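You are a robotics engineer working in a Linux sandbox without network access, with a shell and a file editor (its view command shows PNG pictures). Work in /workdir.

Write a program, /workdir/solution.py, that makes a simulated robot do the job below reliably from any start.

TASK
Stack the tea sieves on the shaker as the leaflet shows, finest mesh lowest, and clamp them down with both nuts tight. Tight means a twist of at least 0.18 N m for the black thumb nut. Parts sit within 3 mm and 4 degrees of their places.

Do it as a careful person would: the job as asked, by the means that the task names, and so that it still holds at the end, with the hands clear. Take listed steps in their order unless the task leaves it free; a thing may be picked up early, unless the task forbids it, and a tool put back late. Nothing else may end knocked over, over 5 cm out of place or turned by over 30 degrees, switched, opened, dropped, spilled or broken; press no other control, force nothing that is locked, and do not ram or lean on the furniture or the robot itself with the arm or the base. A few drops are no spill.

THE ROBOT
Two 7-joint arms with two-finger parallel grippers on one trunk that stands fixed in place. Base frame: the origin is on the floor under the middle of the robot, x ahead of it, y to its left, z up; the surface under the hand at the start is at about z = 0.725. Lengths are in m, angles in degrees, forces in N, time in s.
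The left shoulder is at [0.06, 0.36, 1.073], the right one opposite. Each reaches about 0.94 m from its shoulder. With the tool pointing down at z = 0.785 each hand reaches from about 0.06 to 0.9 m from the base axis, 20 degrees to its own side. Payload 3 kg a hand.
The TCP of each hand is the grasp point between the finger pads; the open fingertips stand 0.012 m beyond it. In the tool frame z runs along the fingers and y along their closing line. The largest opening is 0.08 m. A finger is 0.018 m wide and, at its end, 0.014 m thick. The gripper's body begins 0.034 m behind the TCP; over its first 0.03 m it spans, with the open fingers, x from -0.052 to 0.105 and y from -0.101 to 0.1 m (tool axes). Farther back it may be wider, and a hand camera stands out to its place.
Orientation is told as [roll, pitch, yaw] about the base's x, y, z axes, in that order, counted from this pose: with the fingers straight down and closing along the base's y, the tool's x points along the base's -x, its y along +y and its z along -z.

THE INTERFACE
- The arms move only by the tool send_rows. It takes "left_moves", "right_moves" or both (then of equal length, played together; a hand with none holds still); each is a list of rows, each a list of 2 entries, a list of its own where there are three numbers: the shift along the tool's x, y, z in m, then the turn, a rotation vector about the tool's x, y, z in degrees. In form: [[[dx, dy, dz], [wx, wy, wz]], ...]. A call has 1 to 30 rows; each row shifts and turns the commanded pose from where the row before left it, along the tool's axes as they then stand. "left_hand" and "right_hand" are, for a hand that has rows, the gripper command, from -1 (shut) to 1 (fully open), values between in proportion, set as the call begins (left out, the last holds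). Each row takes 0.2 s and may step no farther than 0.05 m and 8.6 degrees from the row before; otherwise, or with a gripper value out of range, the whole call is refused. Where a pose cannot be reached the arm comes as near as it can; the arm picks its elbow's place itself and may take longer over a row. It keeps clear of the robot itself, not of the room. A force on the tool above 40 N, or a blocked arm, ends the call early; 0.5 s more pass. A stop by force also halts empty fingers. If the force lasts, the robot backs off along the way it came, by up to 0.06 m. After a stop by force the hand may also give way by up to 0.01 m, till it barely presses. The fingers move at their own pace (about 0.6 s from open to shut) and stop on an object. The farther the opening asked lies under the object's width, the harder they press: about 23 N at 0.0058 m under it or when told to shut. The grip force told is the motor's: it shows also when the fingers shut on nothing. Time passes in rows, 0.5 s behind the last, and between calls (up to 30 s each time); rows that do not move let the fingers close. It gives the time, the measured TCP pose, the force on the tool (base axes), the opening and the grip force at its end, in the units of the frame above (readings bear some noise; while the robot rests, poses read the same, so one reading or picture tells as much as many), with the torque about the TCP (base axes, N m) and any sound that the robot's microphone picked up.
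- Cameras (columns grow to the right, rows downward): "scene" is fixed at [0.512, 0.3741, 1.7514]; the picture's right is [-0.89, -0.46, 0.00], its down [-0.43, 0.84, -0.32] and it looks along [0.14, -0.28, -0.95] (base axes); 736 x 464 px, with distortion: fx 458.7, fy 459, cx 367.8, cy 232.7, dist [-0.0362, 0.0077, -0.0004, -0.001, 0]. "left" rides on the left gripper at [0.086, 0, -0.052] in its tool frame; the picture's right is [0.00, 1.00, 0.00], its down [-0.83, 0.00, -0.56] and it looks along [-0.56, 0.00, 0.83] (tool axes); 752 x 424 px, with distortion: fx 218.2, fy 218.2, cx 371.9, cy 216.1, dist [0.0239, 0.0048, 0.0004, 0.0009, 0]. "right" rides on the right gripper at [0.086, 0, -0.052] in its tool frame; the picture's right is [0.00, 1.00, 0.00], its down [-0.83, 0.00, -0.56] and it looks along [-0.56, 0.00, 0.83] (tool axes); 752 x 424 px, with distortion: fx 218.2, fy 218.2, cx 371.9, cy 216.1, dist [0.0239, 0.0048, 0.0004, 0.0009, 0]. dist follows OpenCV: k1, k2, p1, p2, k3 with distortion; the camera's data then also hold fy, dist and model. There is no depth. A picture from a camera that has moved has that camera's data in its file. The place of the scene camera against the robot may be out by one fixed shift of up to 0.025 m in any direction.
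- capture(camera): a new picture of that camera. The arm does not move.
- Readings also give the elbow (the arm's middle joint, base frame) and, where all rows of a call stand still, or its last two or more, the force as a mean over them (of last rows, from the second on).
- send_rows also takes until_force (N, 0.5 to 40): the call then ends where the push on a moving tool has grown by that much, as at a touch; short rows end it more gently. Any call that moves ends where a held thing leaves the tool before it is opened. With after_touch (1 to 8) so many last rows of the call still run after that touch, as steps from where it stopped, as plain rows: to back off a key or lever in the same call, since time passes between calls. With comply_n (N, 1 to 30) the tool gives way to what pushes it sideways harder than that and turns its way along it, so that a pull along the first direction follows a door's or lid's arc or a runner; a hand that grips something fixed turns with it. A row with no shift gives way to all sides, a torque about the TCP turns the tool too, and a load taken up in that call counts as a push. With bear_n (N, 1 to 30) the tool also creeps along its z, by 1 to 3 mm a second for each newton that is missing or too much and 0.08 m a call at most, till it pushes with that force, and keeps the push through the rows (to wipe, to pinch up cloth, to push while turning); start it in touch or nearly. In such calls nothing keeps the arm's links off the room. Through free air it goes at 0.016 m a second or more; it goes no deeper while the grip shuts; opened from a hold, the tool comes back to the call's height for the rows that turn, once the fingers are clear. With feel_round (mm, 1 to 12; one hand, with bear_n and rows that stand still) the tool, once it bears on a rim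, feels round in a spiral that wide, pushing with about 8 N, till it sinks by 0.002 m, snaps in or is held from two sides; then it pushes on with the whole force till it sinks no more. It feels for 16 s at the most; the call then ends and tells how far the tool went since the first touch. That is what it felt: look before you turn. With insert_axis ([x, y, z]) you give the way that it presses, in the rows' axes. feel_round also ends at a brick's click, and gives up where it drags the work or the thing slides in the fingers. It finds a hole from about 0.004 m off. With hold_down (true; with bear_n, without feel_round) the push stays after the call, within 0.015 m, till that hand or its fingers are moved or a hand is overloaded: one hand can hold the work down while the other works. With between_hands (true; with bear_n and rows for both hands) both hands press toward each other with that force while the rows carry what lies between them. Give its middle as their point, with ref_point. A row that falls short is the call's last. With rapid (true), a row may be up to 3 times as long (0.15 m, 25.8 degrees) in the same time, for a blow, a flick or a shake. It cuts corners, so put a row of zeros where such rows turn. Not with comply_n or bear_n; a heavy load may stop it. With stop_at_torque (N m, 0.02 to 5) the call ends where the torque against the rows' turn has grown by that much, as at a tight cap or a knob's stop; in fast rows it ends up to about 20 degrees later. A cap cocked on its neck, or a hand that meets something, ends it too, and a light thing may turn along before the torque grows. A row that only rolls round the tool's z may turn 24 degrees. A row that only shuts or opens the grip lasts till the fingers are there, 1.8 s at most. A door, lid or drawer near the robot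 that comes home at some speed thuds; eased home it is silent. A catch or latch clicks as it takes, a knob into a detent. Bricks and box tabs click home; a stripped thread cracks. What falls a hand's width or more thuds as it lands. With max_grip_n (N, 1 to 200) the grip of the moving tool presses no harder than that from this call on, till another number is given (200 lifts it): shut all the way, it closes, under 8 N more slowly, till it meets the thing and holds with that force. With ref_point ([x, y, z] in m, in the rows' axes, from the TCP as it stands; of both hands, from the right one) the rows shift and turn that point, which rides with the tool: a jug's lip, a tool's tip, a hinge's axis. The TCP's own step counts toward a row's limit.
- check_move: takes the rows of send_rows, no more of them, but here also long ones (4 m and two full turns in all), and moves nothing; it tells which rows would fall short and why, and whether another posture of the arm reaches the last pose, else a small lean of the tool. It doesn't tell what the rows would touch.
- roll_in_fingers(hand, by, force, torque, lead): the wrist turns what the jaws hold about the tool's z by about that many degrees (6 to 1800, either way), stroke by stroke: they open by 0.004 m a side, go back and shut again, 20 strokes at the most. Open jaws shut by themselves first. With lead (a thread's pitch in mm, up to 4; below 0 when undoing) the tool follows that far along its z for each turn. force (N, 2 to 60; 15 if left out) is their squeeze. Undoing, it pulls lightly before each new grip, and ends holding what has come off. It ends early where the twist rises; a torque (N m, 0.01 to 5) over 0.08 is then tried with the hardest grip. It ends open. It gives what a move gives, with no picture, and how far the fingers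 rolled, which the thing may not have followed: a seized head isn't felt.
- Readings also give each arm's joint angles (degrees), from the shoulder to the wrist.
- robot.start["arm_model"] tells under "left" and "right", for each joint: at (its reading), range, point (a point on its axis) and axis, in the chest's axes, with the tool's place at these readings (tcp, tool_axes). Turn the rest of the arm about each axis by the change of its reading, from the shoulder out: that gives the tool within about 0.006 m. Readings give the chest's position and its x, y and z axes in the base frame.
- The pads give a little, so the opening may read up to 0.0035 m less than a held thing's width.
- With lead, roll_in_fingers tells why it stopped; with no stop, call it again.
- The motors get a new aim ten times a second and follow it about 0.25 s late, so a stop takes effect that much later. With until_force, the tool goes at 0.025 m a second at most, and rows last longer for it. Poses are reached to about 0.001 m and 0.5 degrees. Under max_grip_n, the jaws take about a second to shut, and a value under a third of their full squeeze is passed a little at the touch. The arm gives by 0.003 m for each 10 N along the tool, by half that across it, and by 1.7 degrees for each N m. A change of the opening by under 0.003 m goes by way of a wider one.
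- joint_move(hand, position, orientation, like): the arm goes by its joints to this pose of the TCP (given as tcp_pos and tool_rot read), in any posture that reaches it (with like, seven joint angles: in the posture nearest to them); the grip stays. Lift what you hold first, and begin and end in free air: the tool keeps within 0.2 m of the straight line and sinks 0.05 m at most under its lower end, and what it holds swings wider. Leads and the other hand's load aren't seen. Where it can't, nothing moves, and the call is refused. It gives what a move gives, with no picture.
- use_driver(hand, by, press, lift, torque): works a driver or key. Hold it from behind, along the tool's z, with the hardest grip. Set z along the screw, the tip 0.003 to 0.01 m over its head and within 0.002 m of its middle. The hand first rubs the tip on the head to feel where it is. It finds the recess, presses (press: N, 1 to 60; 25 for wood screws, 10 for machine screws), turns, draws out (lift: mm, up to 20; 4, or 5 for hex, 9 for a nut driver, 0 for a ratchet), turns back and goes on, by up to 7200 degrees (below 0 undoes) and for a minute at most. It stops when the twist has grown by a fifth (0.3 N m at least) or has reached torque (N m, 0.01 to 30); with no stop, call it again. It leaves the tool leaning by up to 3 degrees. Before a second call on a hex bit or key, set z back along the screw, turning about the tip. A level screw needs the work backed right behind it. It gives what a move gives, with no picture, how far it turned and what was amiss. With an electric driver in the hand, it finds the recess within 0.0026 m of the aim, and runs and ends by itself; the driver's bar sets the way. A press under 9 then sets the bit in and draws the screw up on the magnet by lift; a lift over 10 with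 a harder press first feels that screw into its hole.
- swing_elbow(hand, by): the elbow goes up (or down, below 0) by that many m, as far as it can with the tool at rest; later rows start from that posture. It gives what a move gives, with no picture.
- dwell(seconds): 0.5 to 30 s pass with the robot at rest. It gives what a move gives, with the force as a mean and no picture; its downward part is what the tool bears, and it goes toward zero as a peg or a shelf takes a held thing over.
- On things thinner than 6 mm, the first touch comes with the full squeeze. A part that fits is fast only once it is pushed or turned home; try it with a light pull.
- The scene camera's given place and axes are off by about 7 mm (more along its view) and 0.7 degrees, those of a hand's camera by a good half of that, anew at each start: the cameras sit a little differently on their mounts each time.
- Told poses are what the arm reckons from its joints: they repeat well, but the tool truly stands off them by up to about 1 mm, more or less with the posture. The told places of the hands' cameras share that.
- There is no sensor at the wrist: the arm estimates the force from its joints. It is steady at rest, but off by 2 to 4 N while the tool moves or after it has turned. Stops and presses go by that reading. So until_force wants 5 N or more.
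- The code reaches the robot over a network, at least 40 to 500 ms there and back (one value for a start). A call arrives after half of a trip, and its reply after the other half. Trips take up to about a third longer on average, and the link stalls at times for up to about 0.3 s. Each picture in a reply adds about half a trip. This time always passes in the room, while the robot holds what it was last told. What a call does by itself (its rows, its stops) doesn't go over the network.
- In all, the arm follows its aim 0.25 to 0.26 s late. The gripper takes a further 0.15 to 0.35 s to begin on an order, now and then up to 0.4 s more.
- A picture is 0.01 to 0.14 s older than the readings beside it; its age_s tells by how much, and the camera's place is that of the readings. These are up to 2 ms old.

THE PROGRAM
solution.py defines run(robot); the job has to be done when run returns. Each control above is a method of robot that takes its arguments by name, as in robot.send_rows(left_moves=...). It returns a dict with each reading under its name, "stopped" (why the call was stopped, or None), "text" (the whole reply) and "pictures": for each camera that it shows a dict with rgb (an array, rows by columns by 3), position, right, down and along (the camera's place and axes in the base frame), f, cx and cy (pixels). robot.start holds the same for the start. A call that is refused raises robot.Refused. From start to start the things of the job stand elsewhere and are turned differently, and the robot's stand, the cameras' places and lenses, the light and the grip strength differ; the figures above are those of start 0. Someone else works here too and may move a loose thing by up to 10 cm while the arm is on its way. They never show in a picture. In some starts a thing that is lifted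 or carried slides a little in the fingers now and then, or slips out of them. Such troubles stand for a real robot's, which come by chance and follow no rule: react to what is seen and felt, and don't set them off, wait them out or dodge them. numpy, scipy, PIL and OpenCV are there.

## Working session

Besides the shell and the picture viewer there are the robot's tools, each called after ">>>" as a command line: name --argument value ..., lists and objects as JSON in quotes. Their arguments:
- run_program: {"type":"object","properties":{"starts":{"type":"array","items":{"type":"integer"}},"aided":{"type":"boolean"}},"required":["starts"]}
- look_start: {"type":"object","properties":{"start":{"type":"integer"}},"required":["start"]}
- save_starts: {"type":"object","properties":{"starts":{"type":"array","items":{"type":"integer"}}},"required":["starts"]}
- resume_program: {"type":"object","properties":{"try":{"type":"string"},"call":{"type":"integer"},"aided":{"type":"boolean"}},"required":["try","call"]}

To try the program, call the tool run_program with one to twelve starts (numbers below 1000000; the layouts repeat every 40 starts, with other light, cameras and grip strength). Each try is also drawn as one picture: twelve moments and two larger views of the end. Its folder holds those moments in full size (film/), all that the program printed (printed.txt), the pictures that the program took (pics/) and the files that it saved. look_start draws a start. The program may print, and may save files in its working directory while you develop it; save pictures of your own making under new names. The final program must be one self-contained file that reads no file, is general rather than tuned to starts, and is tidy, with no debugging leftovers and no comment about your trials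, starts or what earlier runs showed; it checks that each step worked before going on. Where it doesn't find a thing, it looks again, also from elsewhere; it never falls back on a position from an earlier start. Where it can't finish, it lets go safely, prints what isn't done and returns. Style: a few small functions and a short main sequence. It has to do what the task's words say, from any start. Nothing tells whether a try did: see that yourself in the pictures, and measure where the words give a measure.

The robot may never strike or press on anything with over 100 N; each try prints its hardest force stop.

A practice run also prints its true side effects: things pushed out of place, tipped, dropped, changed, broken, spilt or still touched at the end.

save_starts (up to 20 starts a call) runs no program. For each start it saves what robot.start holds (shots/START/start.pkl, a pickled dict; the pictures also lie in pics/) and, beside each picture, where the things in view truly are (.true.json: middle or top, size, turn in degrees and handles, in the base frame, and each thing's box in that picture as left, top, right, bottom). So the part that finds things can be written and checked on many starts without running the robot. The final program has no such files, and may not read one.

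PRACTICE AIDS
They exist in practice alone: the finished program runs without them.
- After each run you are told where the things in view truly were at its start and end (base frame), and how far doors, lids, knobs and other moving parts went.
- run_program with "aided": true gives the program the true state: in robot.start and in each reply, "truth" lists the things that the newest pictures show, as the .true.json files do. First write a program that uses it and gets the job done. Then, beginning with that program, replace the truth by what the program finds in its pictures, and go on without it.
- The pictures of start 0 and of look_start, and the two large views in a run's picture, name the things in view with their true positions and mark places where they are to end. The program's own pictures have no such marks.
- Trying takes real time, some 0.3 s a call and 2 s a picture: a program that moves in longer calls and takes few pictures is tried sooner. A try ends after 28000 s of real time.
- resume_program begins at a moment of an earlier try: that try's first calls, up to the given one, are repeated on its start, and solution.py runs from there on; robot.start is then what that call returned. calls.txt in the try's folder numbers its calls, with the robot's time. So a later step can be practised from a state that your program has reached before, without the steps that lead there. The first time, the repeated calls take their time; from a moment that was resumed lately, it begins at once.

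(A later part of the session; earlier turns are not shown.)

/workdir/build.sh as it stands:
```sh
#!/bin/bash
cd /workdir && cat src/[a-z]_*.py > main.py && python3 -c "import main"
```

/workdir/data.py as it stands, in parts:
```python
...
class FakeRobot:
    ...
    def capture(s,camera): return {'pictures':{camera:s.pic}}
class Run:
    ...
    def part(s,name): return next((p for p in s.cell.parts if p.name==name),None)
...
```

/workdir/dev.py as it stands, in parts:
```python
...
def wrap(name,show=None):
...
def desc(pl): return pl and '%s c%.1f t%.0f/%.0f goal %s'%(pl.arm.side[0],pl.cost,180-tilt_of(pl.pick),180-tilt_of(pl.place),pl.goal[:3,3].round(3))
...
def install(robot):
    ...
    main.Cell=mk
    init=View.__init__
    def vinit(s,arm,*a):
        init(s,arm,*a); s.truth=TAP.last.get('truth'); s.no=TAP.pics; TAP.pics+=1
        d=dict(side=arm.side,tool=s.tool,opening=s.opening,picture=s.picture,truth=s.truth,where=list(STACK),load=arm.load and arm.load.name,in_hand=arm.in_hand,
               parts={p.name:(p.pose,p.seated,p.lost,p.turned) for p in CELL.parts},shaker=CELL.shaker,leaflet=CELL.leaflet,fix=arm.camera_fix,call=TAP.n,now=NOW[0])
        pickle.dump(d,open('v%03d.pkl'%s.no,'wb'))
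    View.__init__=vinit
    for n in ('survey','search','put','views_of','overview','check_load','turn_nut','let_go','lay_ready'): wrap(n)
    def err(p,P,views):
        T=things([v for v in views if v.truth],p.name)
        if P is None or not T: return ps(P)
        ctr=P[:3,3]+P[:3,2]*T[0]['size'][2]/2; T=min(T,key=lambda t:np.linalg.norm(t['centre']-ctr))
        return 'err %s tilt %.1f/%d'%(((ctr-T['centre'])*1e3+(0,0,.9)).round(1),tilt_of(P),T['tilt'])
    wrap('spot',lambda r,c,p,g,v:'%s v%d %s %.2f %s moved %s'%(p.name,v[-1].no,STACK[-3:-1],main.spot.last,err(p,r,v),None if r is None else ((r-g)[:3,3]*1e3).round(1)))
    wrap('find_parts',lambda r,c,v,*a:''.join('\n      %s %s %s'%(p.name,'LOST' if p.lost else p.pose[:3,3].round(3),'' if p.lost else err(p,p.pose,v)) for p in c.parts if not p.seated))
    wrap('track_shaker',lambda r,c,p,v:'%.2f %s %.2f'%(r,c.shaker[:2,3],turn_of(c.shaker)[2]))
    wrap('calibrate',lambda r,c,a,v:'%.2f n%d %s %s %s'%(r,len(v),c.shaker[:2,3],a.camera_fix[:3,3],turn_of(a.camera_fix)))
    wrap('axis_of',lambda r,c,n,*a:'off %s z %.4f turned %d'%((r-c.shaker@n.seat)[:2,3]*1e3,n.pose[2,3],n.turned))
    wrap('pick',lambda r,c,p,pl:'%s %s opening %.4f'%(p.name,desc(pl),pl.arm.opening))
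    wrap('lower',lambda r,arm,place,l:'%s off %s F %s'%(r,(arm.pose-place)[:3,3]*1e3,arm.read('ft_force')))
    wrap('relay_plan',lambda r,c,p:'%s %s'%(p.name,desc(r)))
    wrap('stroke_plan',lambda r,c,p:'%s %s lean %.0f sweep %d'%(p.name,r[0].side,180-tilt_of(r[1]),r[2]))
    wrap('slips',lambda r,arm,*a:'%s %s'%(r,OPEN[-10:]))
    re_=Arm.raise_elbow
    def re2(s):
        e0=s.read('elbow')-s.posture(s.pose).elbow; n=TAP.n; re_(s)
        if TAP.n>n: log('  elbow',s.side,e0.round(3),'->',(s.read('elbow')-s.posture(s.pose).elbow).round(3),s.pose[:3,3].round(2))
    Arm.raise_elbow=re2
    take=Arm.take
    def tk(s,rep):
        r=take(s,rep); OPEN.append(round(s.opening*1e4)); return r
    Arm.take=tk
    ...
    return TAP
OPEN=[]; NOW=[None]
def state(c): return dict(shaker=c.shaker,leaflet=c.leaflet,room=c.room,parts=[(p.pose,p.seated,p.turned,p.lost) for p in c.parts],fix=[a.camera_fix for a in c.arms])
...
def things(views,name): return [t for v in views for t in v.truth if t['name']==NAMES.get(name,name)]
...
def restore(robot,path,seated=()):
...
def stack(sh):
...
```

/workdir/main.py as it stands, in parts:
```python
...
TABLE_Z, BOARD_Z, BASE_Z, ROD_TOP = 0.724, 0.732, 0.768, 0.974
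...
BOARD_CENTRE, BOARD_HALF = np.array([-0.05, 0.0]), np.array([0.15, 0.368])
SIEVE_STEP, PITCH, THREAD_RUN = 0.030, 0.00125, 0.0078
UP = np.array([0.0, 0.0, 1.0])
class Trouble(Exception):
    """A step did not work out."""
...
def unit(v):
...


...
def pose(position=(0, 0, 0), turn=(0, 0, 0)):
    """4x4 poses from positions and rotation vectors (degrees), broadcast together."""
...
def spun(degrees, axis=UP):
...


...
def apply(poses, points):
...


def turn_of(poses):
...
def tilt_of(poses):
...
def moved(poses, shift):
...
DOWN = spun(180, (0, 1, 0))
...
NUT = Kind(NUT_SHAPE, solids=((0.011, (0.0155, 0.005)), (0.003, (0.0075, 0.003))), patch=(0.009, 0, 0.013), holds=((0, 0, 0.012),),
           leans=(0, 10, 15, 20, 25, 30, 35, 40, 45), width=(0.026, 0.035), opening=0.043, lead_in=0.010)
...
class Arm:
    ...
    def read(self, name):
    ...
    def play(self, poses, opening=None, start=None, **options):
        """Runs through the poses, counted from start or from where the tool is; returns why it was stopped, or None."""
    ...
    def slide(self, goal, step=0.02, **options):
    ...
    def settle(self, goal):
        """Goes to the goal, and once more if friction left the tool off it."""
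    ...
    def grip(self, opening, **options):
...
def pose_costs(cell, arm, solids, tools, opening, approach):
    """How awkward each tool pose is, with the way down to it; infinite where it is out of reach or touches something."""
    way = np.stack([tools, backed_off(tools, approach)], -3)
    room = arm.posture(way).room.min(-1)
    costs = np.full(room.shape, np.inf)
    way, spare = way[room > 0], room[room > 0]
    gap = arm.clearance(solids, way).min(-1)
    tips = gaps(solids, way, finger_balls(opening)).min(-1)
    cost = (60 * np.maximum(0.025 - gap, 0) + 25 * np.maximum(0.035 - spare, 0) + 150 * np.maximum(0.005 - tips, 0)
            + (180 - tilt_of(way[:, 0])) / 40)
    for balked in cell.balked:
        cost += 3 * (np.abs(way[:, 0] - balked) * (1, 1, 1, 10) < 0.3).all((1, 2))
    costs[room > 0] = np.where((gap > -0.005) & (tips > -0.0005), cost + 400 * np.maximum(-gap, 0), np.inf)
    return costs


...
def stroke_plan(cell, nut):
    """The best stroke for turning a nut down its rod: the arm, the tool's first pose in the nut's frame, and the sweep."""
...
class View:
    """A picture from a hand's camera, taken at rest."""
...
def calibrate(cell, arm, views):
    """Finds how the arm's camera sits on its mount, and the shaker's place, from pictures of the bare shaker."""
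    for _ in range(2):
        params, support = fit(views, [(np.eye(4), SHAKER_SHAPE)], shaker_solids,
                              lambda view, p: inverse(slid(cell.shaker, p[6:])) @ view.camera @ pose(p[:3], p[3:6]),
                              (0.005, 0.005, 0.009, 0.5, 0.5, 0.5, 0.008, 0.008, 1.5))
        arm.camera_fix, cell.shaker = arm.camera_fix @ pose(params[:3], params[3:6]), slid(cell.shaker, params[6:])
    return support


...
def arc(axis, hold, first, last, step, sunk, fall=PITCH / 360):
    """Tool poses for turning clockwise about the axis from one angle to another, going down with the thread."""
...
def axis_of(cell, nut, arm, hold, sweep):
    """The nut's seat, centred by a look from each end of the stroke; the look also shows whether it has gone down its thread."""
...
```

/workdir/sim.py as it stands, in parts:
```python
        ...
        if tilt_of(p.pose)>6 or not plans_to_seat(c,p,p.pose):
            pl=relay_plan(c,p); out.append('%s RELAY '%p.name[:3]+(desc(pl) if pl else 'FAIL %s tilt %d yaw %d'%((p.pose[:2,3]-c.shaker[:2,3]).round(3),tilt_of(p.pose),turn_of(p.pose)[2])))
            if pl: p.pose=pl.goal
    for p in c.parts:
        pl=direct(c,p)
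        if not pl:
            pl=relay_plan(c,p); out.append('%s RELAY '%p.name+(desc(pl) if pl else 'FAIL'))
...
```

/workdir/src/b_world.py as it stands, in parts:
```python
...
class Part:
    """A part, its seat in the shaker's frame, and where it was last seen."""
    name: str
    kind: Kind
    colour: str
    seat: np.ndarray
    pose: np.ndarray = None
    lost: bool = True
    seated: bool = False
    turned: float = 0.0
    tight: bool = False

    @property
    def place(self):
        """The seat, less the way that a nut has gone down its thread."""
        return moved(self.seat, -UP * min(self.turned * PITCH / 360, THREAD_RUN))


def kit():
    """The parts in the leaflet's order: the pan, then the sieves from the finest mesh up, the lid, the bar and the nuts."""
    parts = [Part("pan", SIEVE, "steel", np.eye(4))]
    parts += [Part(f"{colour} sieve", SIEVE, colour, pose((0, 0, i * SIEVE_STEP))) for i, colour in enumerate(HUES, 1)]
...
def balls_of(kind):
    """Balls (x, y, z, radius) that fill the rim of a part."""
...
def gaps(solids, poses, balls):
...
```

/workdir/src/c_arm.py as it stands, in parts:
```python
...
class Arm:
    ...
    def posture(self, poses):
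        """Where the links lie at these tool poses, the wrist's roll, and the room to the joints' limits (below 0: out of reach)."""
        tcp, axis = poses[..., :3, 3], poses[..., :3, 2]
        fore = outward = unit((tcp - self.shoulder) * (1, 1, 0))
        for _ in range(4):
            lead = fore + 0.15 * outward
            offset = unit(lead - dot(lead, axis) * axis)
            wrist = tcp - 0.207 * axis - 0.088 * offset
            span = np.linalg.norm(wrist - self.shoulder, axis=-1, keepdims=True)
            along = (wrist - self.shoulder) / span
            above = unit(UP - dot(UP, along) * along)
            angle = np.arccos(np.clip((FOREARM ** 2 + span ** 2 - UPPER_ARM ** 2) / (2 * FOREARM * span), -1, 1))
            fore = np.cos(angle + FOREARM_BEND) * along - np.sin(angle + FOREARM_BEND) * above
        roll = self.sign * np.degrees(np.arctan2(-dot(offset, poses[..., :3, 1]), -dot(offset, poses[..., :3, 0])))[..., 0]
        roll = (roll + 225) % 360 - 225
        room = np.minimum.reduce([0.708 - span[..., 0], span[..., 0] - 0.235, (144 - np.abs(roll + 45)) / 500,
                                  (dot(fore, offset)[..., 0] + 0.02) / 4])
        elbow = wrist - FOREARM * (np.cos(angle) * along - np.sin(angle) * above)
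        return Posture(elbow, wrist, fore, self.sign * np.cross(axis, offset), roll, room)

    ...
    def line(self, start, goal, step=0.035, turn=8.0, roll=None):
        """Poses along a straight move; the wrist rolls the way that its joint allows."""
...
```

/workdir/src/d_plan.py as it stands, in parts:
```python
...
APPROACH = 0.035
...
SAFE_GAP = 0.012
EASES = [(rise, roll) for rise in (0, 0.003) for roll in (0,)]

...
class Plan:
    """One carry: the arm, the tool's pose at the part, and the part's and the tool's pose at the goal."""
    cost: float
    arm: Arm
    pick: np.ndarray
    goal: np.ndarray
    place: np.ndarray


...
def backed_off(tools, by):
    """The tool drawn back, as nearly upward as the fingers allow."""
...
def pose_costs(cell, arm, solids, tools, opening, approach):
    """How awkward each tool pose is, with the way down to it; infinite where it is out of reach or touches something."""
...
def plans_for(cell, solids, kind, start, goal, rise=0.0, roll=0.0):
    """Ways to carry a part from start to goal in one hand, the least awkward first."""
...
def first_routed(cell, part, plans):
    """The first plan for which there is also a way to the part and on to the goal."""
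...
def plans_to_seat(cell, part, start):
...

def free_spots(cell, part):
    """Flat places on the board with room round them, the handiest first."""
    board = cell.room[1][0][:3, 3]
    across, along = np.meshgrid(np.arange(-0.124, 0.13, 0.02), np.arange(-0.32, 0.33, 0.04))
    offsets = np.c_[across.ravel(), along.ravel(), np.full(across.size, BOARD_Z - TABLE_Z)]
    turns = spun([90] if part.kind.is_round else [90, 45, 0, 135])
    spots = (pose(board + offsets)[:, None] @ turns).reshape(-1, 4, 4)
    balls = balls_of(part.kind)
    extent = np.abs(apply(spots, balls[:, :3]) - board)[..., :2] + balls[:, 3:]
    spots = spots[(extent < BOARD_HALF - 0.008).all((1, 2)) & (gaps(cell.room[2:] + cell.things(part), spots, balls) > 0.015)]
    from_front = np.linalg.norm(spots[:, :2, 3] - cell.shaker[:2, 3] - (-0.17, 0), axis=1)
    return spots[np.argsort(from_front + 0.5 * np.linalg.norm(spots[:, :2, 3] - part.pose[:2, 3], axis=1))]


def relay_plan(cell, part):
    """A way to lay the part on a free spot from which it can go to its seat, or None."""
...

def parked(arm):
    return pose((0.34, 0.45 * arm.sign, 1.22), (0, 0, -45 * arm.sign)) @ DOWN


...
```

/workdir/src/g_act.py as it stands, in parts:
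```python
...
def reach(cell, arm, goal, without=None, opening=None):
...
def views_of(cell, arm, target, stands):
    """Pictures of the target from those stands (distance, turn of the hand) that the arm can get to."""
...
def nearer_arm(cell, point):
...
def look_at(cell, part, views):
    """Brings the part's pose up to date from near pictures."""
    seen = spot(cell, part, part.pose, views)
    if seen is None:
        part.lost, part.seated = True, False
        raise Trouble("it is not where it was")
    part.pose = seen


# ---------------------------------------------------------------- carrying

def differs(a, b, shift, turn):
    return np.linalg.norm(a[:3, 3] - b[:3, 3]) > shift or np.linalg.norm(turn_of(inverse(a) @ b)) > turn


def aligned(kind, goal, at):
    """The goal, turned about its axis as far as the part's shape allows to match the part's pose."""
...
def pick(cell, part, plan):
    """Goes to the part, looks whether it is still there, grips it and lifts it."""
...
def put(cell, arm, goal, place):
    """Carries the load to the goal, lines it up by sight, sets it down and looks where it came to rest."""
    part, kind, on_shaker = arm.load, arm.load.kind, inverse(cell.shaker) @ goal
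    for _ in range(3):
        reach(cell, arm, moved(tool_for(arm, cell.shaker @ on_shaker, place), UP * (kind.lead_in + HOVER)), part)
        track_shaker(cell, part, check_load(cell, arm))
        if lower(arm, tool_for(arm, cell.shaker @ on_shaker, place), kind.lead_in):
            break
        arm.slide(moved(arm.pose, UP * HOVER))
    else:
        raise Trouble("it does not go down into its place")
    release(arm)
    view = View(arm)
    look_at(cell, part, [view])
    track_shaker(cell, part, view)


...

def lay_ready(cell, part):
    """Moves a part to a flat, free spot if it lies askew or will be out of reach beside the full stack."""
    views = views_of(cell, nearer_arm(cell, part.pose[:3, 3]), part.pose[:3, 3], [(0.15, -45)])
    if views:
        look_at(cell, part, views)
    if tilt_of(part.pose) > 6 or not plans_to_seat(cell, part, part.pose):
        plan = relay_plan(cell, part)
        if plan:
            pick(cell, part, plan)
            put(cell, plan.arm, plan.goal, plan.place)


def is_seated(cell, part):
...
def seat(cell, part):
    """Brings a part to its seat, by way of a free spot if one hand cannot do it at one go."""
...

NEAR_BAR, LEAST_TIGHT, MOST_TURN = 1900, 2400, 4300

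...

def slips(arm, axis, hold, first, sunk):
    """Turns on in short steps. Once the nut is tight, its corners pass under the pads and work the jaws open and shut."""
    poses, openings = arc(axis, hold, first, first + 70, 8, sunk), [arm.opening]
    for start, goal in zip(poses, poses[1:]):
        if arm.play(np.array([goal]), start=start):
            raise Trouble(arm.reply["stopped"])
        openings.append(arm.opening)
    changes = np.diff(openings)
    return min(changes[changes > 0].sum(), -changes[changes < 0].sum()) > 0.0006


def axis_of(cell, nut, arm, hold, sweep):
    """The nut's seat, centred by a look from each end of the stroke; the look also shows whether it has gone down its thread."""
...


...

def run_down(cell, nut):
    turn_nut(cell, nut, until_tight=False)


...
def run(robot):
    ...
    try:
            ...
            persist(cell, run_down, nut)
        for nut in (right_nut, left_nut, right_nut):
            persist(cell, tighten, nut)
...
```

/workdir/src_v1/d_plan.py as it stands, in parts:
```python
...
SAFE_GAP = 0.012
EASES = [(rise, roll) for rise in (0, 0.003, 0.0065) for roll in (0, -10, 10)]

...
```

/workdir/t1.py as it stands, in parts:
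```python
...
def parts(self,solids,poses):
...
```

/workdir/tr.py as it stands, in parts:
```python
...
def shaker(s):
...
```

```bash
cd /workdir && cat > solution.py <<'E'
import sys; sys.path.insert(0,'/workdir')
import main, dev
from main import *
def run(robot):
    robot=dev.install(robot)
    cell=dev.restore(robot,'/workdir/runs/021_start7/state_212.pkl',['left nut'])
    cell.shaker[:2,3]=(0.6997,-0.0599)
    nut=cell.parts[7]; sh=np.array([.7,-.06])
    arm,hold,sweep=stroke_plan(cell,nut); axis=axis_of(cell,nut,arm,hold,sweep); first=0; a0=axis.copy()
    def rd(tag,want):
        print(tag,'F',arm.read('ft_force').round(1),'dev',((arm.pose-want)[:2,3]*1e3).round(2),'op %.4f'%(arm.opening),dev.stack(sh)[-90:] if tag[0]=='o' else '',arm.reply['stopped'] or '')
    arm.slide(axis@hold,0.005,until_force=10); at=0
    for ang in (0,90,180,270,90,0):
        P=arc(axis,hold,at,ang,22,0,0); arm.play(P); arm.settle(P[-1]); at=ang
        f0=arm.read('ft_force'); p0=arm.pose; arm.grip(0); cl=P[-1][:3,1]
        d=cl@(arm.pose-P[-1])[:3,3]; df=cl@(arm.read('ft_force')-f0)
        axis=moved(axis,cl*(d+df/8000))
        print(ang,'cl',cl[:2].round(2),'pre %.2f dev %.2f dF %.1f'%(1e3*cl@(p0-P[-1])[:3,3],d*1e3,df),'axis',((axis-a0)[:2,3]*1e3).round(2))
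        arm.grip(NUT.opening)
    for k in range(4):
        sunk=nut.turned*PITCH/360
        back=arc(axis,hold,first,0,22,sunk,0)
        arm.play(back)
        arm.settle(back[-1]); rd('before',back[-1])
        arm.grip(0); rd('gripped',back[-1])
        P=arc(axis,hold,0,sweep,16,sunk)
        if k==0:
            for i in range(0,len(P)-1,3):
                arm.play(P[i+1:i+4],start=P[i]); rd('  at %d'%(i+3),P[i+1:i+4][-1])
        else: arm.play(P[1:],start=P[0]); rd('end',P[-1])
        arm.grip(NUT.opening); robot.capture(camera='left'); rd('opened',P[-1]); first=sweep; nut.turned+=sweep
E
```

```text
(no output)
```

>>> resume_program --try "021_start7" --call 243 --aided true

```text
start 7: the program ran to its end; ended at 531 s after 63 calls; force stops 0; side effects: none; picture: runs/024_start7/film.png
truly, at the start (base frame, m): sieve pan middle [0.575, -0.37, 0.752], turned -90.0 degrees; blue sieve middle [0.766, -0.37, 0.752], turned -173.0 degrees; green sieve middle [0.744, 0.149, 0.752], turned 159.0 degrees; yellow sieve middle [0.54, 0.335, 0.749], turned -21.0 degrees; red sieve middle [0.72, -0.24, 0.752], turned -90.0 degrees; sieve lid middle [0.575, -0.235, 0.747], turned -90.0 degrees; clamp bar middle [0.541, 0.003, 0.738], turned -126.0 degrees; black thumb nut middle [0.542, -0.12, 0.741], turned -91.0 degrees; black thumb nut middle [0.599, -0.135, 0.741], turned -76.0 degrees; shaker base middle [0.7, -0.06, 0.854], turned -90.0 degrees; sieve set board middle [0.65, -0.06, 0.729], turned -90.0 degrees; sieve leaflet middle [0.967, -0.024, 0.858], turned -86.0 degrees
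truly, at the end (base frame, m): sieve pan middle [0.7, -0.06, 0.788], turned -60.0 degrees; blue sieve middle [0.7, -0.059, 0.818], turned -143.0 degrees; green sieve middle [0.7, -0.059, 0.848], turned 138.0 degrees; yellow sieve middle [0.701, -0.059, 0.878], turned -71.0 degrees; red sieve middle [0.701, -0.059, 0.908], turned -81.0 degrees; sieve lid middle [0.701, -0.059, 0.933], turned -80.0 degrees; clamp bar middle [0.7, -0.059, 0.953], turned -90.0 degrees; black thumb nut middle [0.7, 0.016, 0.969], turned -121.0 degrees; black thumb nut middle [0.599, -0.135, 0.741], turned -76.0 degrees; shaker base middle [0.7, -0.06, 0.854], turned -90.0 degrees; sieve set board middle [0.65, -0.06, 0.729], turned -90.0 degrees; sieve leaflet middle [0.967, -0.024, 0.858], turned -86.0 degrees
0 cl [-0.94  0.34] pre -0.15 dev 0.76 dF 3.8 axis [-1.16  0.42]
90 cl [0.34 0.94] pre 0.05 dev -0.62 dF -2.3 axis [-1.47 -0.43]
180 cl [ 0.94 -0.34] pre -0.06 dev 0.30 dF 1.6 axis [-1.01 -0.6 ]
270 cl [-0.34 -0.94] pre -0.11 dev -0.26 dF -0.8 axis [-0.88 -0.27]
90 cl [0.34 0.94] pre 0.34 dev -0.10 dF -2.3 axis [-1.02 -0.63]
0 cl [-0.94  0.34] pre 0.14 dev 0.23 dF 0.8 axis [-1.34 -0.52]
before F [-0.5  1.2 -1.1] dev [ 0.1  -0.02] op 0.0433  
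gripped F [-0.8  0.4 -1.1] dev [ 0.2  -0.82] op 0.0304  
  at 3 F [ 0.6  0.4 -0.6] dev [-0.2  -0.32] op 0.0304  
  at 6 F [-5.5  3.1 -2. ] dev [-0.3   0.28] op 0.0304  
  at 9 F [-4.1  5.7 -1.9] dev [0.2  0.68] op 0.0304  
  at 12 F [ 0.5  5.1 -1.1] dev [0.7  0.68] op 0.0304  
  at 15 F [ 1.9  4.2 -1.1] dev [1.   0.28] op 0.0304  
  at 18 F [ 3.8  2.  -0.2] dev [ 0.9  -0.02] op 0.0304  
opened F [-1.3  1.3 -1.4] dev [ 1.   -0.02] op 0.0433 an(0,0) blu(0,1) gre(1,1) sha(0,0) yel(1,1) red(1,1) lid(1,1) cla(1,1) bla(0,76,z0.972 y1) 
before F [ 0.3  1.5 -0.9] dev [0.1  0.08] op 0.0433  
gripped F [ 1.9  0.9 -0.6] dev [ 0.3  -0.02] op 0.0300  
end F [ 2.7  0.4 -0.1] dev [ 0.4  -0.02] op 0.0300  
opened F [-1.6  1.4 -1.4] dev [-0.3  -0.12] op 0.0429 n(0,0) blu(0,1) gre(1,1) sha(0,0) yel(1,1) red(1,1) lid(1,1) cla(1,1) bla(0,76,z0.971 y80) 
before F [-0.4  0.5 -1.2] dev [-0.2  -0.42] op 0.0429  
gripped F [ 0.6  0.  -1.3] dev [ 0.2  -0.42] op 0.0308  
end F [4.4 0.7 0.9] dev [ 0.7  -0.12] op 0.0308  
opened F [-1.5  1.1 -0.9] dev [ 0.7  -0.12] op 0.0429 (0,0) blu(0,1) gre(1,1) sha(0,0) yel(1,1) red(1,1) lid(1,1) cla(0,1) bla(0,76,z0.970 y159) 
before F [ 0.1  1.3 -3.1] dev [-0.7  -0.32] op 0.0429  
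gripped F [ 2.   0.5 -3.5] dev [-0.2  -0.32] op 0.0312  
end F [ 5.3 -0.9 -0.5] dev [ 0.5  -0.22] op 0.0312  
opened F [-0.7  0.  -2. ] dev [ 0.5  -0.22] op 0.0429 0,0) blu(0,1) gre(0,1) sha(0,0) yel(1,1) red(1,1) lid(1,1) cla(0,1) bla(0,76,z0.969 y-121)
```

```bash
cd /workdir && grep -n -i -E "nut|STOP|TXT" runs/020_start26/printed.txt | cut -c1-200 | head -50; echo; grep -n -i -E "slips|axis_of|==" runs/021_start13/printed.txt | cut -c1-200 | tail -22;  grep -n -E "relay|lower|STOP" runs/021_start4/printed.txt runs/021_start5/printed.txt| cut -c1-200 | head -30; sed -n 105,114p runs/021_start0/calls.txt
```

```text
8:[6 t8 r9] find left nut [0.416, 0.218, 0.733] 0
9:[6 t8 r9] find right nut [0.762, 0.139, 0.734] 9
22:[32 t57 r62] find left nut [0.416, 0.218, 0.733] 0
23:[32 t57 r62] find right nut [0.762, 0.139, 0.734] 9
24:[32 t57 r62] == lay_ready right nut
25:[32 t57 r64] relay_plan right nut l c5.3 t19/10 goal [0.476 0.31  0.733] cpu 2.1
26:[36 t71 r80] near right nut shift [0. 0. 0.] tilt true 9 guess 9.0 [0.762, 0.139, 0.734]
27:[40 t79 r94]   STOP send_rows stopped in row 3 (left hand): the held thing left the tool; the commanded pose is now the measured one
28:right nut: it slipped out of the fingers
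30:[48 t90 r111] find right nut [0.804, 0.167, 0.733] 180
31:[48 t90 r114] relay_plan right nut l c3.8 t14/10 goal [0.476 0.31  0.733] cpu 2.5
33:[52 t100 r126] near right nut shift [0. 0. 0.] tilt true 180 guess 0.0 [0.804, 0.167, 0.733]
34:right nut: the fingers did not close on it
39:right nut: it is not in sight
46:right nut: it is not in sight
53:right nut: it is not in sight
58:right nut: it is not in sight
59:Not done (gave up on the right nut): pan, blue sieve, green sieve, yellow sieve, red sieve, lid, clamp bar, left nut, right nut

67:[135 t220 r268] == seat yellow sieve
76:[157 t248 r316] == seat red sieve
86:[181 t285 r372] == seat lid
95:[204 t315 r419] == seat clamp bar
106:[228 t347 r458] == run_down left nut
120:[259 t399 r521] spot left nut v50 ['turn_nut', 'axis_of'] 0.66 err [0.6 1.1 0.6] tilt 0.7/0 moved [-0.4  0.7  0.7] cpu 0.1
121:[259 t399 r521] axis_of off [-0.323   0.6276] z 0.9647 turned 0 cpu 0.1
122:[297 t488 r681] == run_down right nut
135:[328 t540 r751] spot right nut v56 ['turn_nut', 'axis_of'] 0.67 err [ 0.8 -0.2  1.3] tilt 1.5/0 moved [-0.3 -0.6  1.4] cpu 0.1
136:[328 t540 r751] axis_of off [-0.1947 -0.8716] z 0.9654 turned 0 cpu 0.1
137:[366 t627 r915] == tighten right nut
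139:[372 t637 r925] spot right nut v58 ['turn_nut', 'axis_of'] 0.60 err [ 1.  -0.2  0.3] tilt 1.1/0 moved [-0.1 -0.6  1. ] cpu 0.4
140:[372 t637 r925] axis_of off [-0.0647 -0.8077] z 0.9584 turned 1900 cpu 0.4
141:[390 t666 r999] slips True [300, 300, 310, 315, 312, 305, 300, 300, 300, 300] cpu 0.0
142:[392 t669 r1003] == tighten left nut
144:[399 t686 r1018] spot left nut v60 ['turn_nut', 'axis_of'] 0.59 err [0.7 1.1 0.3] tilt 1.1/0 moved [-0.3  0.7  1. ] cpu 0.4
145:[399 t686 r1018] axis_of off [-0.3426  0.5035] z 0.9584 turned 1900 cpu 0.5
146:[417 t716 r1114] slips True [300, 305, 312, 315, 310, 302, 307, 315, 312, 307] cpu 0.0
147:[419 t718 r1130] == tighten right nut
151:[428 t738 r1189] spot right nut v62 ['turn_nut', 'axis_of'] 0.60 err [ 1.1 -0.1  0.9] tilt 0.9/0 moved [ 0.1 -0.5  0.8] cpu 0.4
152:[428 t738 r1189] axis_of off [ 0.0436 -0.7174] z 0.9570 turned 2460 cpu 0.5
153:[441 t756 r1322] slips True [305, 310, 312, 307, 300, 307, 312, 312, 305, 300] cpu 0.0
runs/021_start4/printed.txt:26:[54 t117 r123] relay_plan clamp bar r c2.4 t1/0 goal [ 0.577 -0.06   0.732] cpu 1.2
runs/021_start4/printed.txt:34:[70 t144 r155] lower True off [ 0.1207  0.1588 -0.5489] F [-2.   1.1  0.9] cpu 0.0
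runs/021_start4/printed.txt:44:[90 t175 r193] lower True off [ 0.2649 -0.0238 -0.027 ] F [-0.7 -0.3  0.6] cpu 0.0
runs/021_start4/printed.txt:53:[113 t210 r239] lower True off [ 0.1058 -0.5954  0.2923] F [2.5 1.  0.3] cpu 0.0
runs/021_start4/printed.txt:62:[134 t250 r303] lower True off [ 0.2845 -0.0554  0.4213] F [ 0.   0.5 -0.5] cpu 0.0
runs/021_start4/printed.txt:71:[155 t282 r354] lower True off [ 0.055  -0.5203  0.8594] F [-0.1 -1.8  0.2] cpu 0.0
runs/021_start4/printed.txt:81:[178 t325 r414] lower True off [0.0281 0.4309 0.2347] F [2.  0.4 0. ] cpu 0.0
runs/021_start4/printed.txt:90:[201 t360 r454] lower True off [ 0.4449  0.7447 -0.0664] F [-0.9  0.4  1.5] cpu 0.0
runs/021_start4/printed.txt:99:[222 t395 r500] lower True off [ 0.2654  0.4012 -0.1657] F [-0.6  2.   0.3] cpu 0.0
runs/021_start4/printed.txt:109:[248 t440 r564]   STOP send_rows stopped in row 3 (left hand): it sank and bears again, or is held from two sides; the commanded pose is now th
runs/021_start4/printed.txt:111:[248 t440 r564] lower True off [-0.3648  0.5547  1.1937] F [ 1.2 -0.6  0.5] cpu 0.0
runs/021_start4/printed.txt:124:[316 t589 r797] lower True off [0.1427 0.8413 0.8064] F [-3.2 -2.7  1. ] cpu 0.0
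runs/021_start5/printed.txt:20:[48 t87 r103] relay_plan right nut l c2.5 t15/25 goal [0.465 0.241 0.732] cpu 2.9
runs/021_start5/printed.txt:27:[65 t115 r140] lower True off [-0.4236 -0.1616  0.3174] F [-0.9 -2.2  0.7] cpu 0.0
runs/021_start5/printed.txt:40:[90 t149 r180] lower True off [ 0.6529 -0.9103 -0.007 ] F [ 0.3 -0.1 -0.5] cpu 0.0
runs/021_start5/printed.txt:49:[112 t176 r218] lower True off [ 0.4534  0.4271 -0.1023] F [-1.   0.1  1.1] cpu 0.0
runs/021_start5/printed.txt:59:[134 t205 r267] lower True off [ 0.5305 -0.0551  0.0397] F [-0.4 -0.1 -2.3] cpu 0.0
runs/021_start5/printed.txt:68:[155 t232 r311] lower True off [-0.2145  0.2706 -0.0293] F [ 1.8 -0.5  0.9] cpu 0.0
runs/021_start5/printed.txt:77:[178 t261 r361] lower True off [ 0.1965 -0.0523  0.0114] F [-0.6 -0.7  1.6] cpu 0.0
runs/021_start5/printed.txt:86:[200 t289 r402] lower True off [-0.0624  0.2305  0.0546] F [-1.  -1.5  1.9] cpu 0.0
runs/021_start5/printed.txt:95:[223 t323 r456]   STOP send_rows stopped in row 3 (left hand): it sank and bears again, or is held from two sides; the commanded pose is now th
runs/021_start5/printed.txt:97:[223 t323 r456] lower True off [ 0.6719 -1.239  -0.7818] F [-2.4 -0.3  0. ] cpu 0.0
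runs/021_start5/printed.txt:106:[246 t352 r490] lower True off [0.06   0.0873 0.5096] F [ 1.8 -0.6  0.9] cpu 0.0
runs/021_start5/printed.txt:118:[313 t477 r691] lower True off [ 0.7288 -0.439   0.3148] F [-0.6 -0.4  2.1] cpu 0.0
105 159.4 s send_rows
106 160.5 s dwell
107 160.6 s capture
108 163.6 s send_rows
109 164.6 s send_rows
110 166.9 s send_rows
111 168.1 s send_rows
112 169.1 s send_rows
113 174.4 s send_rows
114 175.3 s swing_elbow
```

```bash
cd /workdir && python3 - <<'E'
def sub(path,a,b,n=1):
    s=open(path).read(); assert s.count(a)>=1,(path,a); open(path,'w').write(s.replace(a,b) if n==0 else s.replace(a,b,n))
sub('src/d_plan.py',"EASES = [(rise, roll) for rise in (0, 0.003) for roll in (0,)]","EASES = [(rise, roll) for rise in (0, 0.003, 0.0065) for roll in (0, -10, 10)]")
sub('src/d_plan.py','''    """One carry: the arm, the tool's pose at the part, and the part's and the tool's pose at the goal."""''','''    """One carry or shove: the arm, the tool's pose at the part, and the part's and the tool's pose at the goal."""''')
sub('src/d_plan.py','''def free_spots(cell, part):
    """Flat places on the board with room round them, the handiest first."""
    board = cell.room[1][0][:3, 3]
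    across, along = np.meshgrid(np.arange(-0.124, 0.13, 0.02), np.arange(-0.32, 0.33, 0.04))
    offsets = np.c_[across.ravel(), along.ravel(), np.full(across.size, BOARD_Z - TABLE_Z)]
    turns = spun([90] if part.kind.is_round else [90, 45, 0, 135])
    spots = (pose(board + offsets)[:, None] @ turns).reshape(-1, 4, 4)
    balls = balls_of(part.kind)
    extent = np.abs(apply(spots, balls[:, :3]) - board)[..., :2] + balls[:, 3:]
    spots = spots[(extent < BOARD_HALF - 0.008).all((1, 2)) & (gaps(cell.room[2:] + cell.things(part), spots, balls) > 0.015)]
''','''def lies_free(cell, part, spots, margin):
    """At which of these poses the part lies wholly on the board, this far from all else."""
    balls = balls_of(part.kind)
    extent = np.abs(apply(spots, balls[:, :3])[..., :2] - cell.shaker[:2, 3] - BOARD_CENTRE) + balls[:, 3:]
    return (extent < BOARD_HALF - margin / 2).all((1, 2)) & (gaps(cell.room[2:] + cell.things(part), spots, balls) > margin)


def free_spots(cell, part):
    """Flat places on the board with room round them, the handiest first."""
    grid = np.mgrid[-0.124:0.13:0.02, -0.32:0.33:0.04].reshape(2, -1).T + cell.shaker[:2, 3] + BOARD_CENTRE
    turns = spun([90] if part.kind.is_round else [90, 45, 0, 135])
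    spots = (pose(np.c_[grid, np.full(len(grid), BOARD_Z)])[:, None] @ turns).reshape(-1, 4, 4)
    spots = spots[lies_free(cell, part, spots, 0.015)]
''')
sub('src/d_plan.py','''def parked(arm):''','''def shove_plan(cell, part):
    """A straight push with shut fingers to where the part is easier to lift, or None; the bar goes only lengthwise."""
    kind, solids, plans = part.kind, cell.solids(part), []
    leaning = spun([90, -90])[:, None] @ spun([0, 15, -15, 30, -30], (0, 1, 0)) @ DOWN
    for turn in spun(np.arange(0, 360, 45 if kind.is_round else 180)):
        way = unit((part.pose @ turn)[:3, 0] * (1, 1, 0))
        behind = part.pose[:3, 3] * (1, 1, 0) - way * (kind.solids[0][1][0] + 0.024) + UP * (BOARD_Z + 0.016)
        tools = pose(behind, np.degrees(np.arctan2(way[1], way[0])) * UP) @ leaning.reshape(-1, 4, 4)
        for length in (0.04, 0.08, 0.12, 0.16):
            steps = np.outer(np.linspace(0, length, 9), way)
            if not lies_free(cell, part, moved(part.pose, steps[1:]), -0.002).all():
                break
            goal = moved(part.pose, steps[-1])
            for lift in plans_for(cell, solids, kind, goal, goal)[:1]:
                for arm in cell.arms:
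                    costs = pose_costs(cell, arm, solids, moved(tools, steps[:, None]), 0, APPROACH).max(0)
                    tool = tools[costs.argmin()]
                    plans.append(Plan(costs.min() + lift.cost + 5 * length, arm, tool, goal, moved(tool, way * (length + 0.01))))
    return min((plan for plan in plans if np.isfinite(plan.cost)), key=lambda plan: plan.cost, default=None)


def parked(arm):''')
sub('src/g_act.py','''def lay_ready(cell, part):''','''def carry(cell, part, plan):
    pick(cell, part, plan)
    put(cell, plan.arm, plan.goal, plan.place)


def shove(cell, part, plan):
    """Pushes the part along the board with shut fingers, and looks where it ended."""
    arm = plan.arm
    reach(cell, arm, backed_off(plan.pick, APPROACH), opening=0)
    if arm.slide(plan.pick, 0.005, until_force=10) or arm.slide(plan.place, 0.005, until_force=15):
        cell.balked.append(plan.pick)
        part.lost = True
        raise Trouble("the fingers met something while shoving it")
    arm.slide(backed_off(arm.pose, APPROACH))
    part.pose = plan.goal
    look_closely(cell, part)


def make_handy(cell, part):
    """Carries or shoves the part to a handier spot; returns whether there was a way."""
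    ways = [(plan, act) for plan, act in ((relay_plan(cell, part), carry), (shove_plan(cell, part), shove)) if plan]
    if ways:
        plan, act = min(ways, key=lambda way: way[0].cost + (way[1] is shove))
        act(cell, part, plan)
    return bool(ways)


def lay_ready(cell, part):''')
sub('src/g_act.py','''    views = views_of(cell, nearer_arm(cell, part.pose[:3, 3]), part.pose[:3, 3], [(0.15, -45)])
    if views:
        look_at(cell, part, views)
    if tilt_of(part.pose) > 6 or not plans_to_seat(cell, part, part.pose):
        plan = relay_plan(cell, part)
        if plan:
            pick(cell, part, plan)
            put(cell, plan.arm, plan.goal, plan.place)
''','''    look_closely(cell, part)
    if tilt_of(part.pose) > 6 or not plans_to_seat(cell, part, part.pose):
        make_handy(cell, part)
''')
sub('src/g_act.py','''    part.pose = seen


# ---------------------------------------------------------------- carrying''','''    part.pose = seen


def look_closely(cell, part):
    views = views_of(cell, nearer_arm(cell, part.pose[:3, 3]), part.pose[:3, 3], [(0.15, -45)])
    if views:
        look_at(cell, part, views)


# ---------------------------------------------------------------- carrying''')
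sub('src/g_act.py','''    for _ in range(3):
        if is_seated(cell, part):
            part.seated = True
            return
        plan = first_routed(cell, part, plans_to_seat(cell, part, part.pose)) or relay_plan(cell, part)
        if plan is None:
            raise Trouble("no hand can take it to its place")
        pick(cell, part, plan)
        put(cell, plan.arm, plan.goal, plan.place)
''','''    for _ in range(4):
        if is_seated(cell, part):
            part.seated = True
            return
        plan = first_routed(cell, part, plans_to_seat(cell, part, part.pose))
        if plan:
            carry(cell, part, plan)
        elif not make_handy(cell, part):
            raise Trouble("no hand can take it to its place")
''')
s=open('src/g_act.py').read()
a=s.index('def axis_of('); b=s.index('def run_down(')
s=s[:a]+'''def axis_of(cell, nut, arm, hold):
    """The nut's seat, centred by looks from two sides; they also show whether it has gone down its thread."""
    axis, views = cell.shaker @ nut.seat, []
    for angle in (0, CROSSWISE):
        reach(cell, arm, backed_off(axis @ spun(-angle) @ hold, APPROACH), opening=NUT.opening)
        views.append(View(arm))
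    nut.pose = cell.shaker @ nut.place
    look_at(cell, nut, views)
    *off, up = (nut.pose - cell.shaker @ nut.place)[:3, 3] + 0.011 * (nut.pose[:3, 2] - UP)
    if np.hypot(*off) > 0.005 or tilt_of(nut.pose) > 10:
        nut.seated, nut.turned = False, 0
        raise Trouble("it is not on its rod")
    if abs(up) > 0.003:
        nut.turned = max((axis - nut.pose)[2, 3], 0) * 360 / PITCH
    return moved(axis, np.r_[off, 0] / 2)


def felt(arm, axis, tool):
    """The axis, moved as far as the shut fingers have drawn the tool aside; off its middle, strokes would rock the stack."""
    closing = tool[:3, 1]
    return moved(axis, closing * (closing @ (arm.pose - tool)[:3, 3]))


def take_nut(arm, axis, way, **options):
    """Goes this way with open fingers and shuts them on the nut; returns its axis as they find it."""
    if arm.play(way, **options):
        raise Trouble("the fingers met something beside the nut")
    arm.settle(way[-1])
    arm.grip(0)
    if not NUT.width[0] < arm.opening < NUT.width[1]:
        raise Trouble("the fingers did not close on it")
    return felt(arm, axis, way[-1])


def turn_nut(cell, nut, until_tight):
    """Turns a nut down, stroke by stroke: to just above the bar, or until it is tight."""
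    seat(cell, nut)
    arm, hold, sweep = stroke_plan(cell, nut)
    axis, step, angle, nut.tight = axis_of(cell, nut, arm, hold), 16 if tilt_of(hold) > 179.5 else 8, CROSSWISE, False
    axis = take_nut(arm, axis, arm.line(arm.pose, arc(axis, hold, angle, angle, step, nut.sunk)[0], 0.005), until_force=10)
    while not nut.tight if until_tight else nut.turned < NEAR_BAR:
        if nut.turned > MOST_TURN:
            raise Trouble("it does not get tight")
        arm.grip(NUT.opening)
        axis = take_nut(arm, axis, arc(axis, hold, angle, 0, 22 if step > 8 else step, nut.sunk, 0))
        feeling = until_tight and nut.turned + sweep > LEAST_TIGHT
        angle = sweep - 70 * feeling if until_tight else min(sweep, NEAR_BAR - nut.turned)
        stroke = arc(axis, hold, 0, angle, step, nut.sunk)
        if arm.play(stroke[1:], start=stroke[0]):
            raise Trouble(arm.reply["stopped"])
        axis = felt(arm, axis, stroke[-1])
        nut.turned += angle
        if feeling:
            nut.tight = slips(arm, arc(axis, hold, angle, sweep, 8, nut.sunk))
            nut.turned, angle = nut.turned + 70, sweep
    arm.grip(NUT.opening)
    arm.slide(backed_off(arm.pose, APPROACH))


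'''+s[b:]
s=s.replace('''def slips(arm, axis, hold, first, sunk):
    """Turns on in short steps. Once the nut is tight, its corners pass under the pads and work the jaws open and shut."""
    poses, openings = arc(axis, hold, first, first + 70, 8, sunk), [arm.opening]
''','''def slips(arm, poses):
    """Turns on in short steps. Once the nut is tight, its corners pass under the pads and work the jaws open and shut."""
    openings = [arm.opening]
''').replace("NEAR_BAR, LEAST_TIGHT, MOST_TURN = 1900, 2400, 4300","CROSSWISE, NEAR_BAR, LEAST_TIGHT, MOST_TURN = 80, 1900, 2400, 4600")
s=s.replace("for nut in (right_nut, left_nut, right_nut):","for nut in (right_nut, left_nut) * 2:")
open('src/g_act.py','w').write(s)
sub('src/b_world.py','''    @property
    def place(self):
        """The seat, less the way that a nut has gone down its thread."""
        return moved(self.seat, -UP * min(self.turned * PITCH / 360, THREAD_RUN))
''','''    @property
    def sunk(self):
        """How far a nut has gone down its thread."""
        return min(self.turned * PITCH / 360, THREAD_RUN)

    @property
    def place(self):
        return moved(self.seat, -UP * self.sunk)
''')
sub('sim.py','''            pl=relay_plan(c,p); out.append('%s RELAY '%p.name[:3]+(desc(pl) if pl else 'FAIL %s tilt %d yaw %d'%((p.pose[:2,3]-c.shaker[:2,3]).round(3),tilt_of(p.pose),turn_of(p.pose)[2])))
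''','''            pl=relay_plan(c,p); out.append('%s RELAY '%p.name[:3]+(desc(pl) if pl else 'FAIL %s tilt %d yaw %d'%((p.pose[:2,3]-c.shaker[:2,3]).round(3),tilt_of(p.pose),turn_of(p.pose)[2])))
            sp=shove_plan(c,p)
            if sp: out.append('SHOVE %s c%.1f t%d by %s'%(sp.arm.side[0],sp.cost,180-tilt_of(sp.pick),(sp.goal-p.pose)[:2,3].round(2)))
            if sp and (not pl or sp.cost+1<pl.cost): pl=sp; out[-1]+=' CHOSEN'
''')
sub('dev.py',"""    wrap('stroke_plan',""","""    wrap('shove_plan',lambda r,c,p:'%s %s'%(p.name,desc(r)))
    wrap('felt',lambda r,arm,axis,tool:'%s -> %s F %s Tz %.2f'%(((r-axis)[:2,3]*1e3).round(1),(r[:2,3]*1e3).round(1),arm.read('ft_force'),arm.read('ft_torque')[2]))
    wrap('stroke_plan',""")
sub('dev.py',"""'%s %s'%(r,OPEN[-10:]))""","""'%s %s Tz %s'%(r,OPEN[-10:],TZ[-14:]))""")
sub('dev.py',"OPEN.append(round(s.opening*1e4));","OPEN.append(round(s.opening*1e4)); TZ.append(round(100*s.read('ft_torque')[2]));")
sub('dev.py',"OPEN=[];","OPEN=[]; TZ=[];")
sub('dev.py',"'let_go','lay_ready')","'let_go','lay_ready','shove')")
E
./build.sh && (python3 sim.py $(seq 0 2 39) > s1.txt 2>&1 & python3 sim.py $(seq 1 2 39) > s2.txt 2>&1; wait); sort -n s1.txt s2.txt | cut -c1-260
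```

```text
0 [0.8, 0.04] 6s rig RELAY l c0.7 t2/10 g41.0 | cla l c3.8 t20/20 g5.8
1 [0.6, -0.06] 7s lef RELAY l c1.9 t17/10 g31.5 | cla RELAY l c0.7 t14/0 g11.0
2 [0.75, 0.04] 2s 
3 [0.65, 0.09] 7s lef RELAY l c0.7 t31/0 g53.8 | cla RELAY l c1.3 t0/0 g21.5
4 [0.75, -0.06] 3s cla RELAY l c2.0 t10/0 g13.0
5 [0.6, 0.24] 6s rig RELAY l c3.0 t15/25 g27.4
6 [0.6, 0.04] 4s cla RELAY l c2.1 t10/0 g12.5
7 [0.7, -0.06] 3s 
8 [0.75, -0.06] 5s lef RELAY r c0.7 t0/10 g16.7
9 [0.75, 0.09] 2s 
10 [0.7, -0.06] 6s lef RELAY r c0.6 t1/10 g68.6
11 [0.7, -0.01] 6s lef RELAY l c0.9 t1/10 g34.5
12 [0.5, -0.06] 6s lef RELAY l c0.9 t9/0 g34.6
13 [0.7, -0.01] 2s cla r c4.3 t20/20 g35.3
14 [0.8, -0.06] 6s rig RELAY l c0.9 t9/0 g27.5 | cla RELAY l c1.6 t0/0 g98.2 | cla r c2.9 t10/10 g48.2
15 [0.75, -0.11] 3s 
16 [0.7, 0.04] 4s cla RELAY l c1.6 t0/0 g113.5
17 [0.5, -0.06] 9s rig RELAY r c1.3 t19/10 g25.2 | cla RELAY l c1.4 t0/0 g21.5
18 [0.7, 0.04] 3s 
19 [0.65, -0.01] 4s cla RELAY l c2.2 t0/0 g20.3 | SHOVE l c3.6 t0 by [0.   0.04]
20 [0.8, -0.06] 2s cla r c3.4 t10/10 g56.5
21 [0.65, -0.01] 4s cla RELAY l c1.5 t18/0 g106.2
22 [0.65, -0.01] 8s lef RELAY l c0.4 t8/0 g45.2 | cla RELAY r c2.2 t10/0 g0.4 | SHOVE l c2.1 t0 by [0.01 0.12]
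23 [0.75, -0.11] 4s cla RELAY r c1.7 t0/0 g21.5
24 [0.75, 0.04] 2s lef l c3.7 t40/40 g11.8
25 [0.55, -0.01] 5s rig RELAY l c2.0 t20/10 g43.0
26 [0.65, 0.19] 7s rig RELAY l c4.2 t24/20 g3.8 | cla RELAY l c1.3 t0/0 g21.5
27 [0.7, -0.11] 10s rig RELAY r c0.6 t9/0 g53.5 | lef RELAY r c1.1 t38/0 g39.4 | cla RELAY r c1.3 t0/0 g21.5
28 [0.55, 0.19] 10s rig RELAY l c2.9 t18/20 g30.5 | lef RELAY r c1.0 t10/0 g22.1 | cla RELAY l c2.4 t15/10 g110.2
29 [0.8, -0.11] 2s gre l c3.6 t26/30 g87.6 | yel l c3.0 t20/20 g58.2 | cla r c4.7 t20/20 g35.3 | lef l c3.8 t30/30 g29.0
30 [0.55, 0.19] 8s rig RELAY l c1.9 t20/10 g28.4 | cla RELAY r c1.7 t0/0 g21.5 | SHOVE r c2.3 t0 by [0.   0.16]
31 [0.75, -0.01] 5s lef RELAY r c0.9 t10/0 g45.3
32 [0.55, -0.01] 7s rig RELAY l c0.7 t9/0 g47.0 | cla RELAY r c1.2 t17/0 g35.2
33 [0.75, -0.11] 2s 
34 [0.75, 0.04] 3s cla RELAY l c1.3 t15/10 g36.7
35 [0.65, -0.06] 5s cla RELAY l c1.3 t0/0 g15.1
36 [0.8, 0.04] 4s cla RELAY l c1.6 t0/0 g66.4 | cla l c4.1 t20/20 g13.1
37 [0.8, -0.01] 2s cla r c4.6 t20/20 g66.3
38 [0.55, -0.01] 2s 
39 [0.75, -0.01] 2s 
```

```bash
cd /workdir && python3 - <<'E'
def sub(path,a,b,n=1):
    s=open(path).read(); assert s.count(a)>=1,(path,a); open(path,'w').write(s.replace(a,b) if n==0 else s.replace(a,b,n))
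sub('src/d_plan.py','''    cost = (60 * np.maximum(0.025 - gap, 0) + 25 * np.maximum(0.035 - spare, 0) + 150 * np.maximum(0.005 - tips, 0)
            + (180 - tilt_of(way[:, 0])) / 40)
''','''    cost = (np.interp(gap, (-0.005, 0, 0.025), (3.8, 1.5, 0)) + np.interp(tips, (-0.0005, 0.0015, 0.005), (2, 0.5, 0))
            + np.interp(spare, (0, 0.01, 0.035), (1.2, 0.6, 0)) + (180 - tilt_of(way[:, 0])) / 40)
''')
sub('src/d_plan.py',"cost + 400 * np.maximum(-gap, 0), np.inf)","cost, np.inf)")
sub('src/g_act.py',"key=lambda way: way[0].cost + (way[1] is shove))","key=lambda way: way[0].cost)")
sub('src/d_plan.py',"costs.min() + lift.cost + 5 * length,","0.5 + costs.min() + lift.cost + 5 * length,")
sub('sim.py',"sp.cost+1<","sp.cost<")
E
./build.sh && (python3 sim.py 4 6 14 16 36 19 30 24 29 > s1.txt 2>&1 & python3 sim.py 22 26 5 28 0 13 37 20 > s2.txt 2>&1; wait); sort -n s1.txt s2.txt | cut -c1-260
cat > solution.py <<'E'
import sys; sys.path.insert(0,'/workdir')
import main, dev
def run(robot):
    main.run(dev.install(robot))
E
cp solution.py wrapper.py
```

```text
0 [0.8, 0.04] 4s rig RELAY l c0.7 t2/10 g41.0 | cla l c3.8 t20/20 g5.8
4 [0.75, -0.06] 3s cla RELAY l c2.0 t10/0 g13.0
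5 [0.6, 0.24] 5s rig RELAY l c3.0 t15/25 g27.4
6 [0.6, 0.04] 3s cla RELAY l c2.0 t10/0 g12.5
13 [0.7, -0.01] 2s cla r c4.3 t20/20 g35.3
14 [0.8, -0.06] 5s rig RELAY l c0.9 t9/0 g27.5 | cla RELAY l c1.9 t10/0 g98.9 | cla r c3.1 t10/10 g48.2
16 [0.7, 0.04] 3s cla RELAY l c1.9 t10/0 g115.6
19 [0.65, -0.01] 3s cla RELAY l c2.2 t0/0 g20.3 | SHOVE l c4.0 t0 by [0.   0.04]
20 [0.8, -0.06] 2s cla r c3.5 t10/10 g56.5
22 [0.65, -0.01] 6s lef RELAY l c0.4 t8/0 g45.2 | cla RELAY r c3.0 t10/0 g0.4 | SHOVE l c2.6 t0 by [0.01 0.12] CHOSEN
24 [0.75, 0.04] 1s lef l c4.0 t40/40 g11.8
26 [0.65, 0.19] 6s rig RELAY l c4.2 t24/20 g3.8 | cla RELAY l c1.3 t0/0 g21.5
28 [0.55, 0.19] 11s rig RELAY l c2.9 t18/20 g30.5 | lef RELAY r c1.0 t10/0 g22.1 | cla RELAY l c2.4 t15/10 g110.2
29 [0.8, -0.11] 2s gre l c3.6 t26/30 g87.6 | yel l c3.2 t20/20 g58.2 | cla r c4.9 t20/20 g35.3 | lef l c3.9 t30/30 g24.8
30 [0.55, 0.19] 8s rig RELAY l c1.9 t20/10 g28.4 | cla RELAY r c1.7 t0/0 g21.5 | SHOVE r c2.8 t0 by [0.   0.16]
36 [0.8, 0.04] 3s cla RELAY l c1.9 t10/0 g72.3 | cla l c4.0 t20/20 g13.1
37 [0.8, -0.01] 2s cla r c4.8 t20/20 g66.3
```

```bash
cd /workdir && python3 - <<'E'
def sub(path,a,b,n=1):
    s=open(path).read(); assert s.count(a)>=1,(path,a); open(path,'w').write(s.replace(a,b) if n==0 else s.replace(a,b,n))
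sub('src/d_plan.py',"0.5 + costs.min() + lift.cost","costs.min() + lift.cost")
sub('src/g_act.py','''    if tilt_of(part.pose) > 6 or not plans_to_seat(cell, part, part.pose):
        make_handy(cell, part)
''','''    for _ in range(2):
        if tilt_of(part.pose) < 6 and plans_to_seat(cell, part, part.pose) or not make_handy(cell, part):
            return
''')
E
./build.sh
```

```text
(no output)
```

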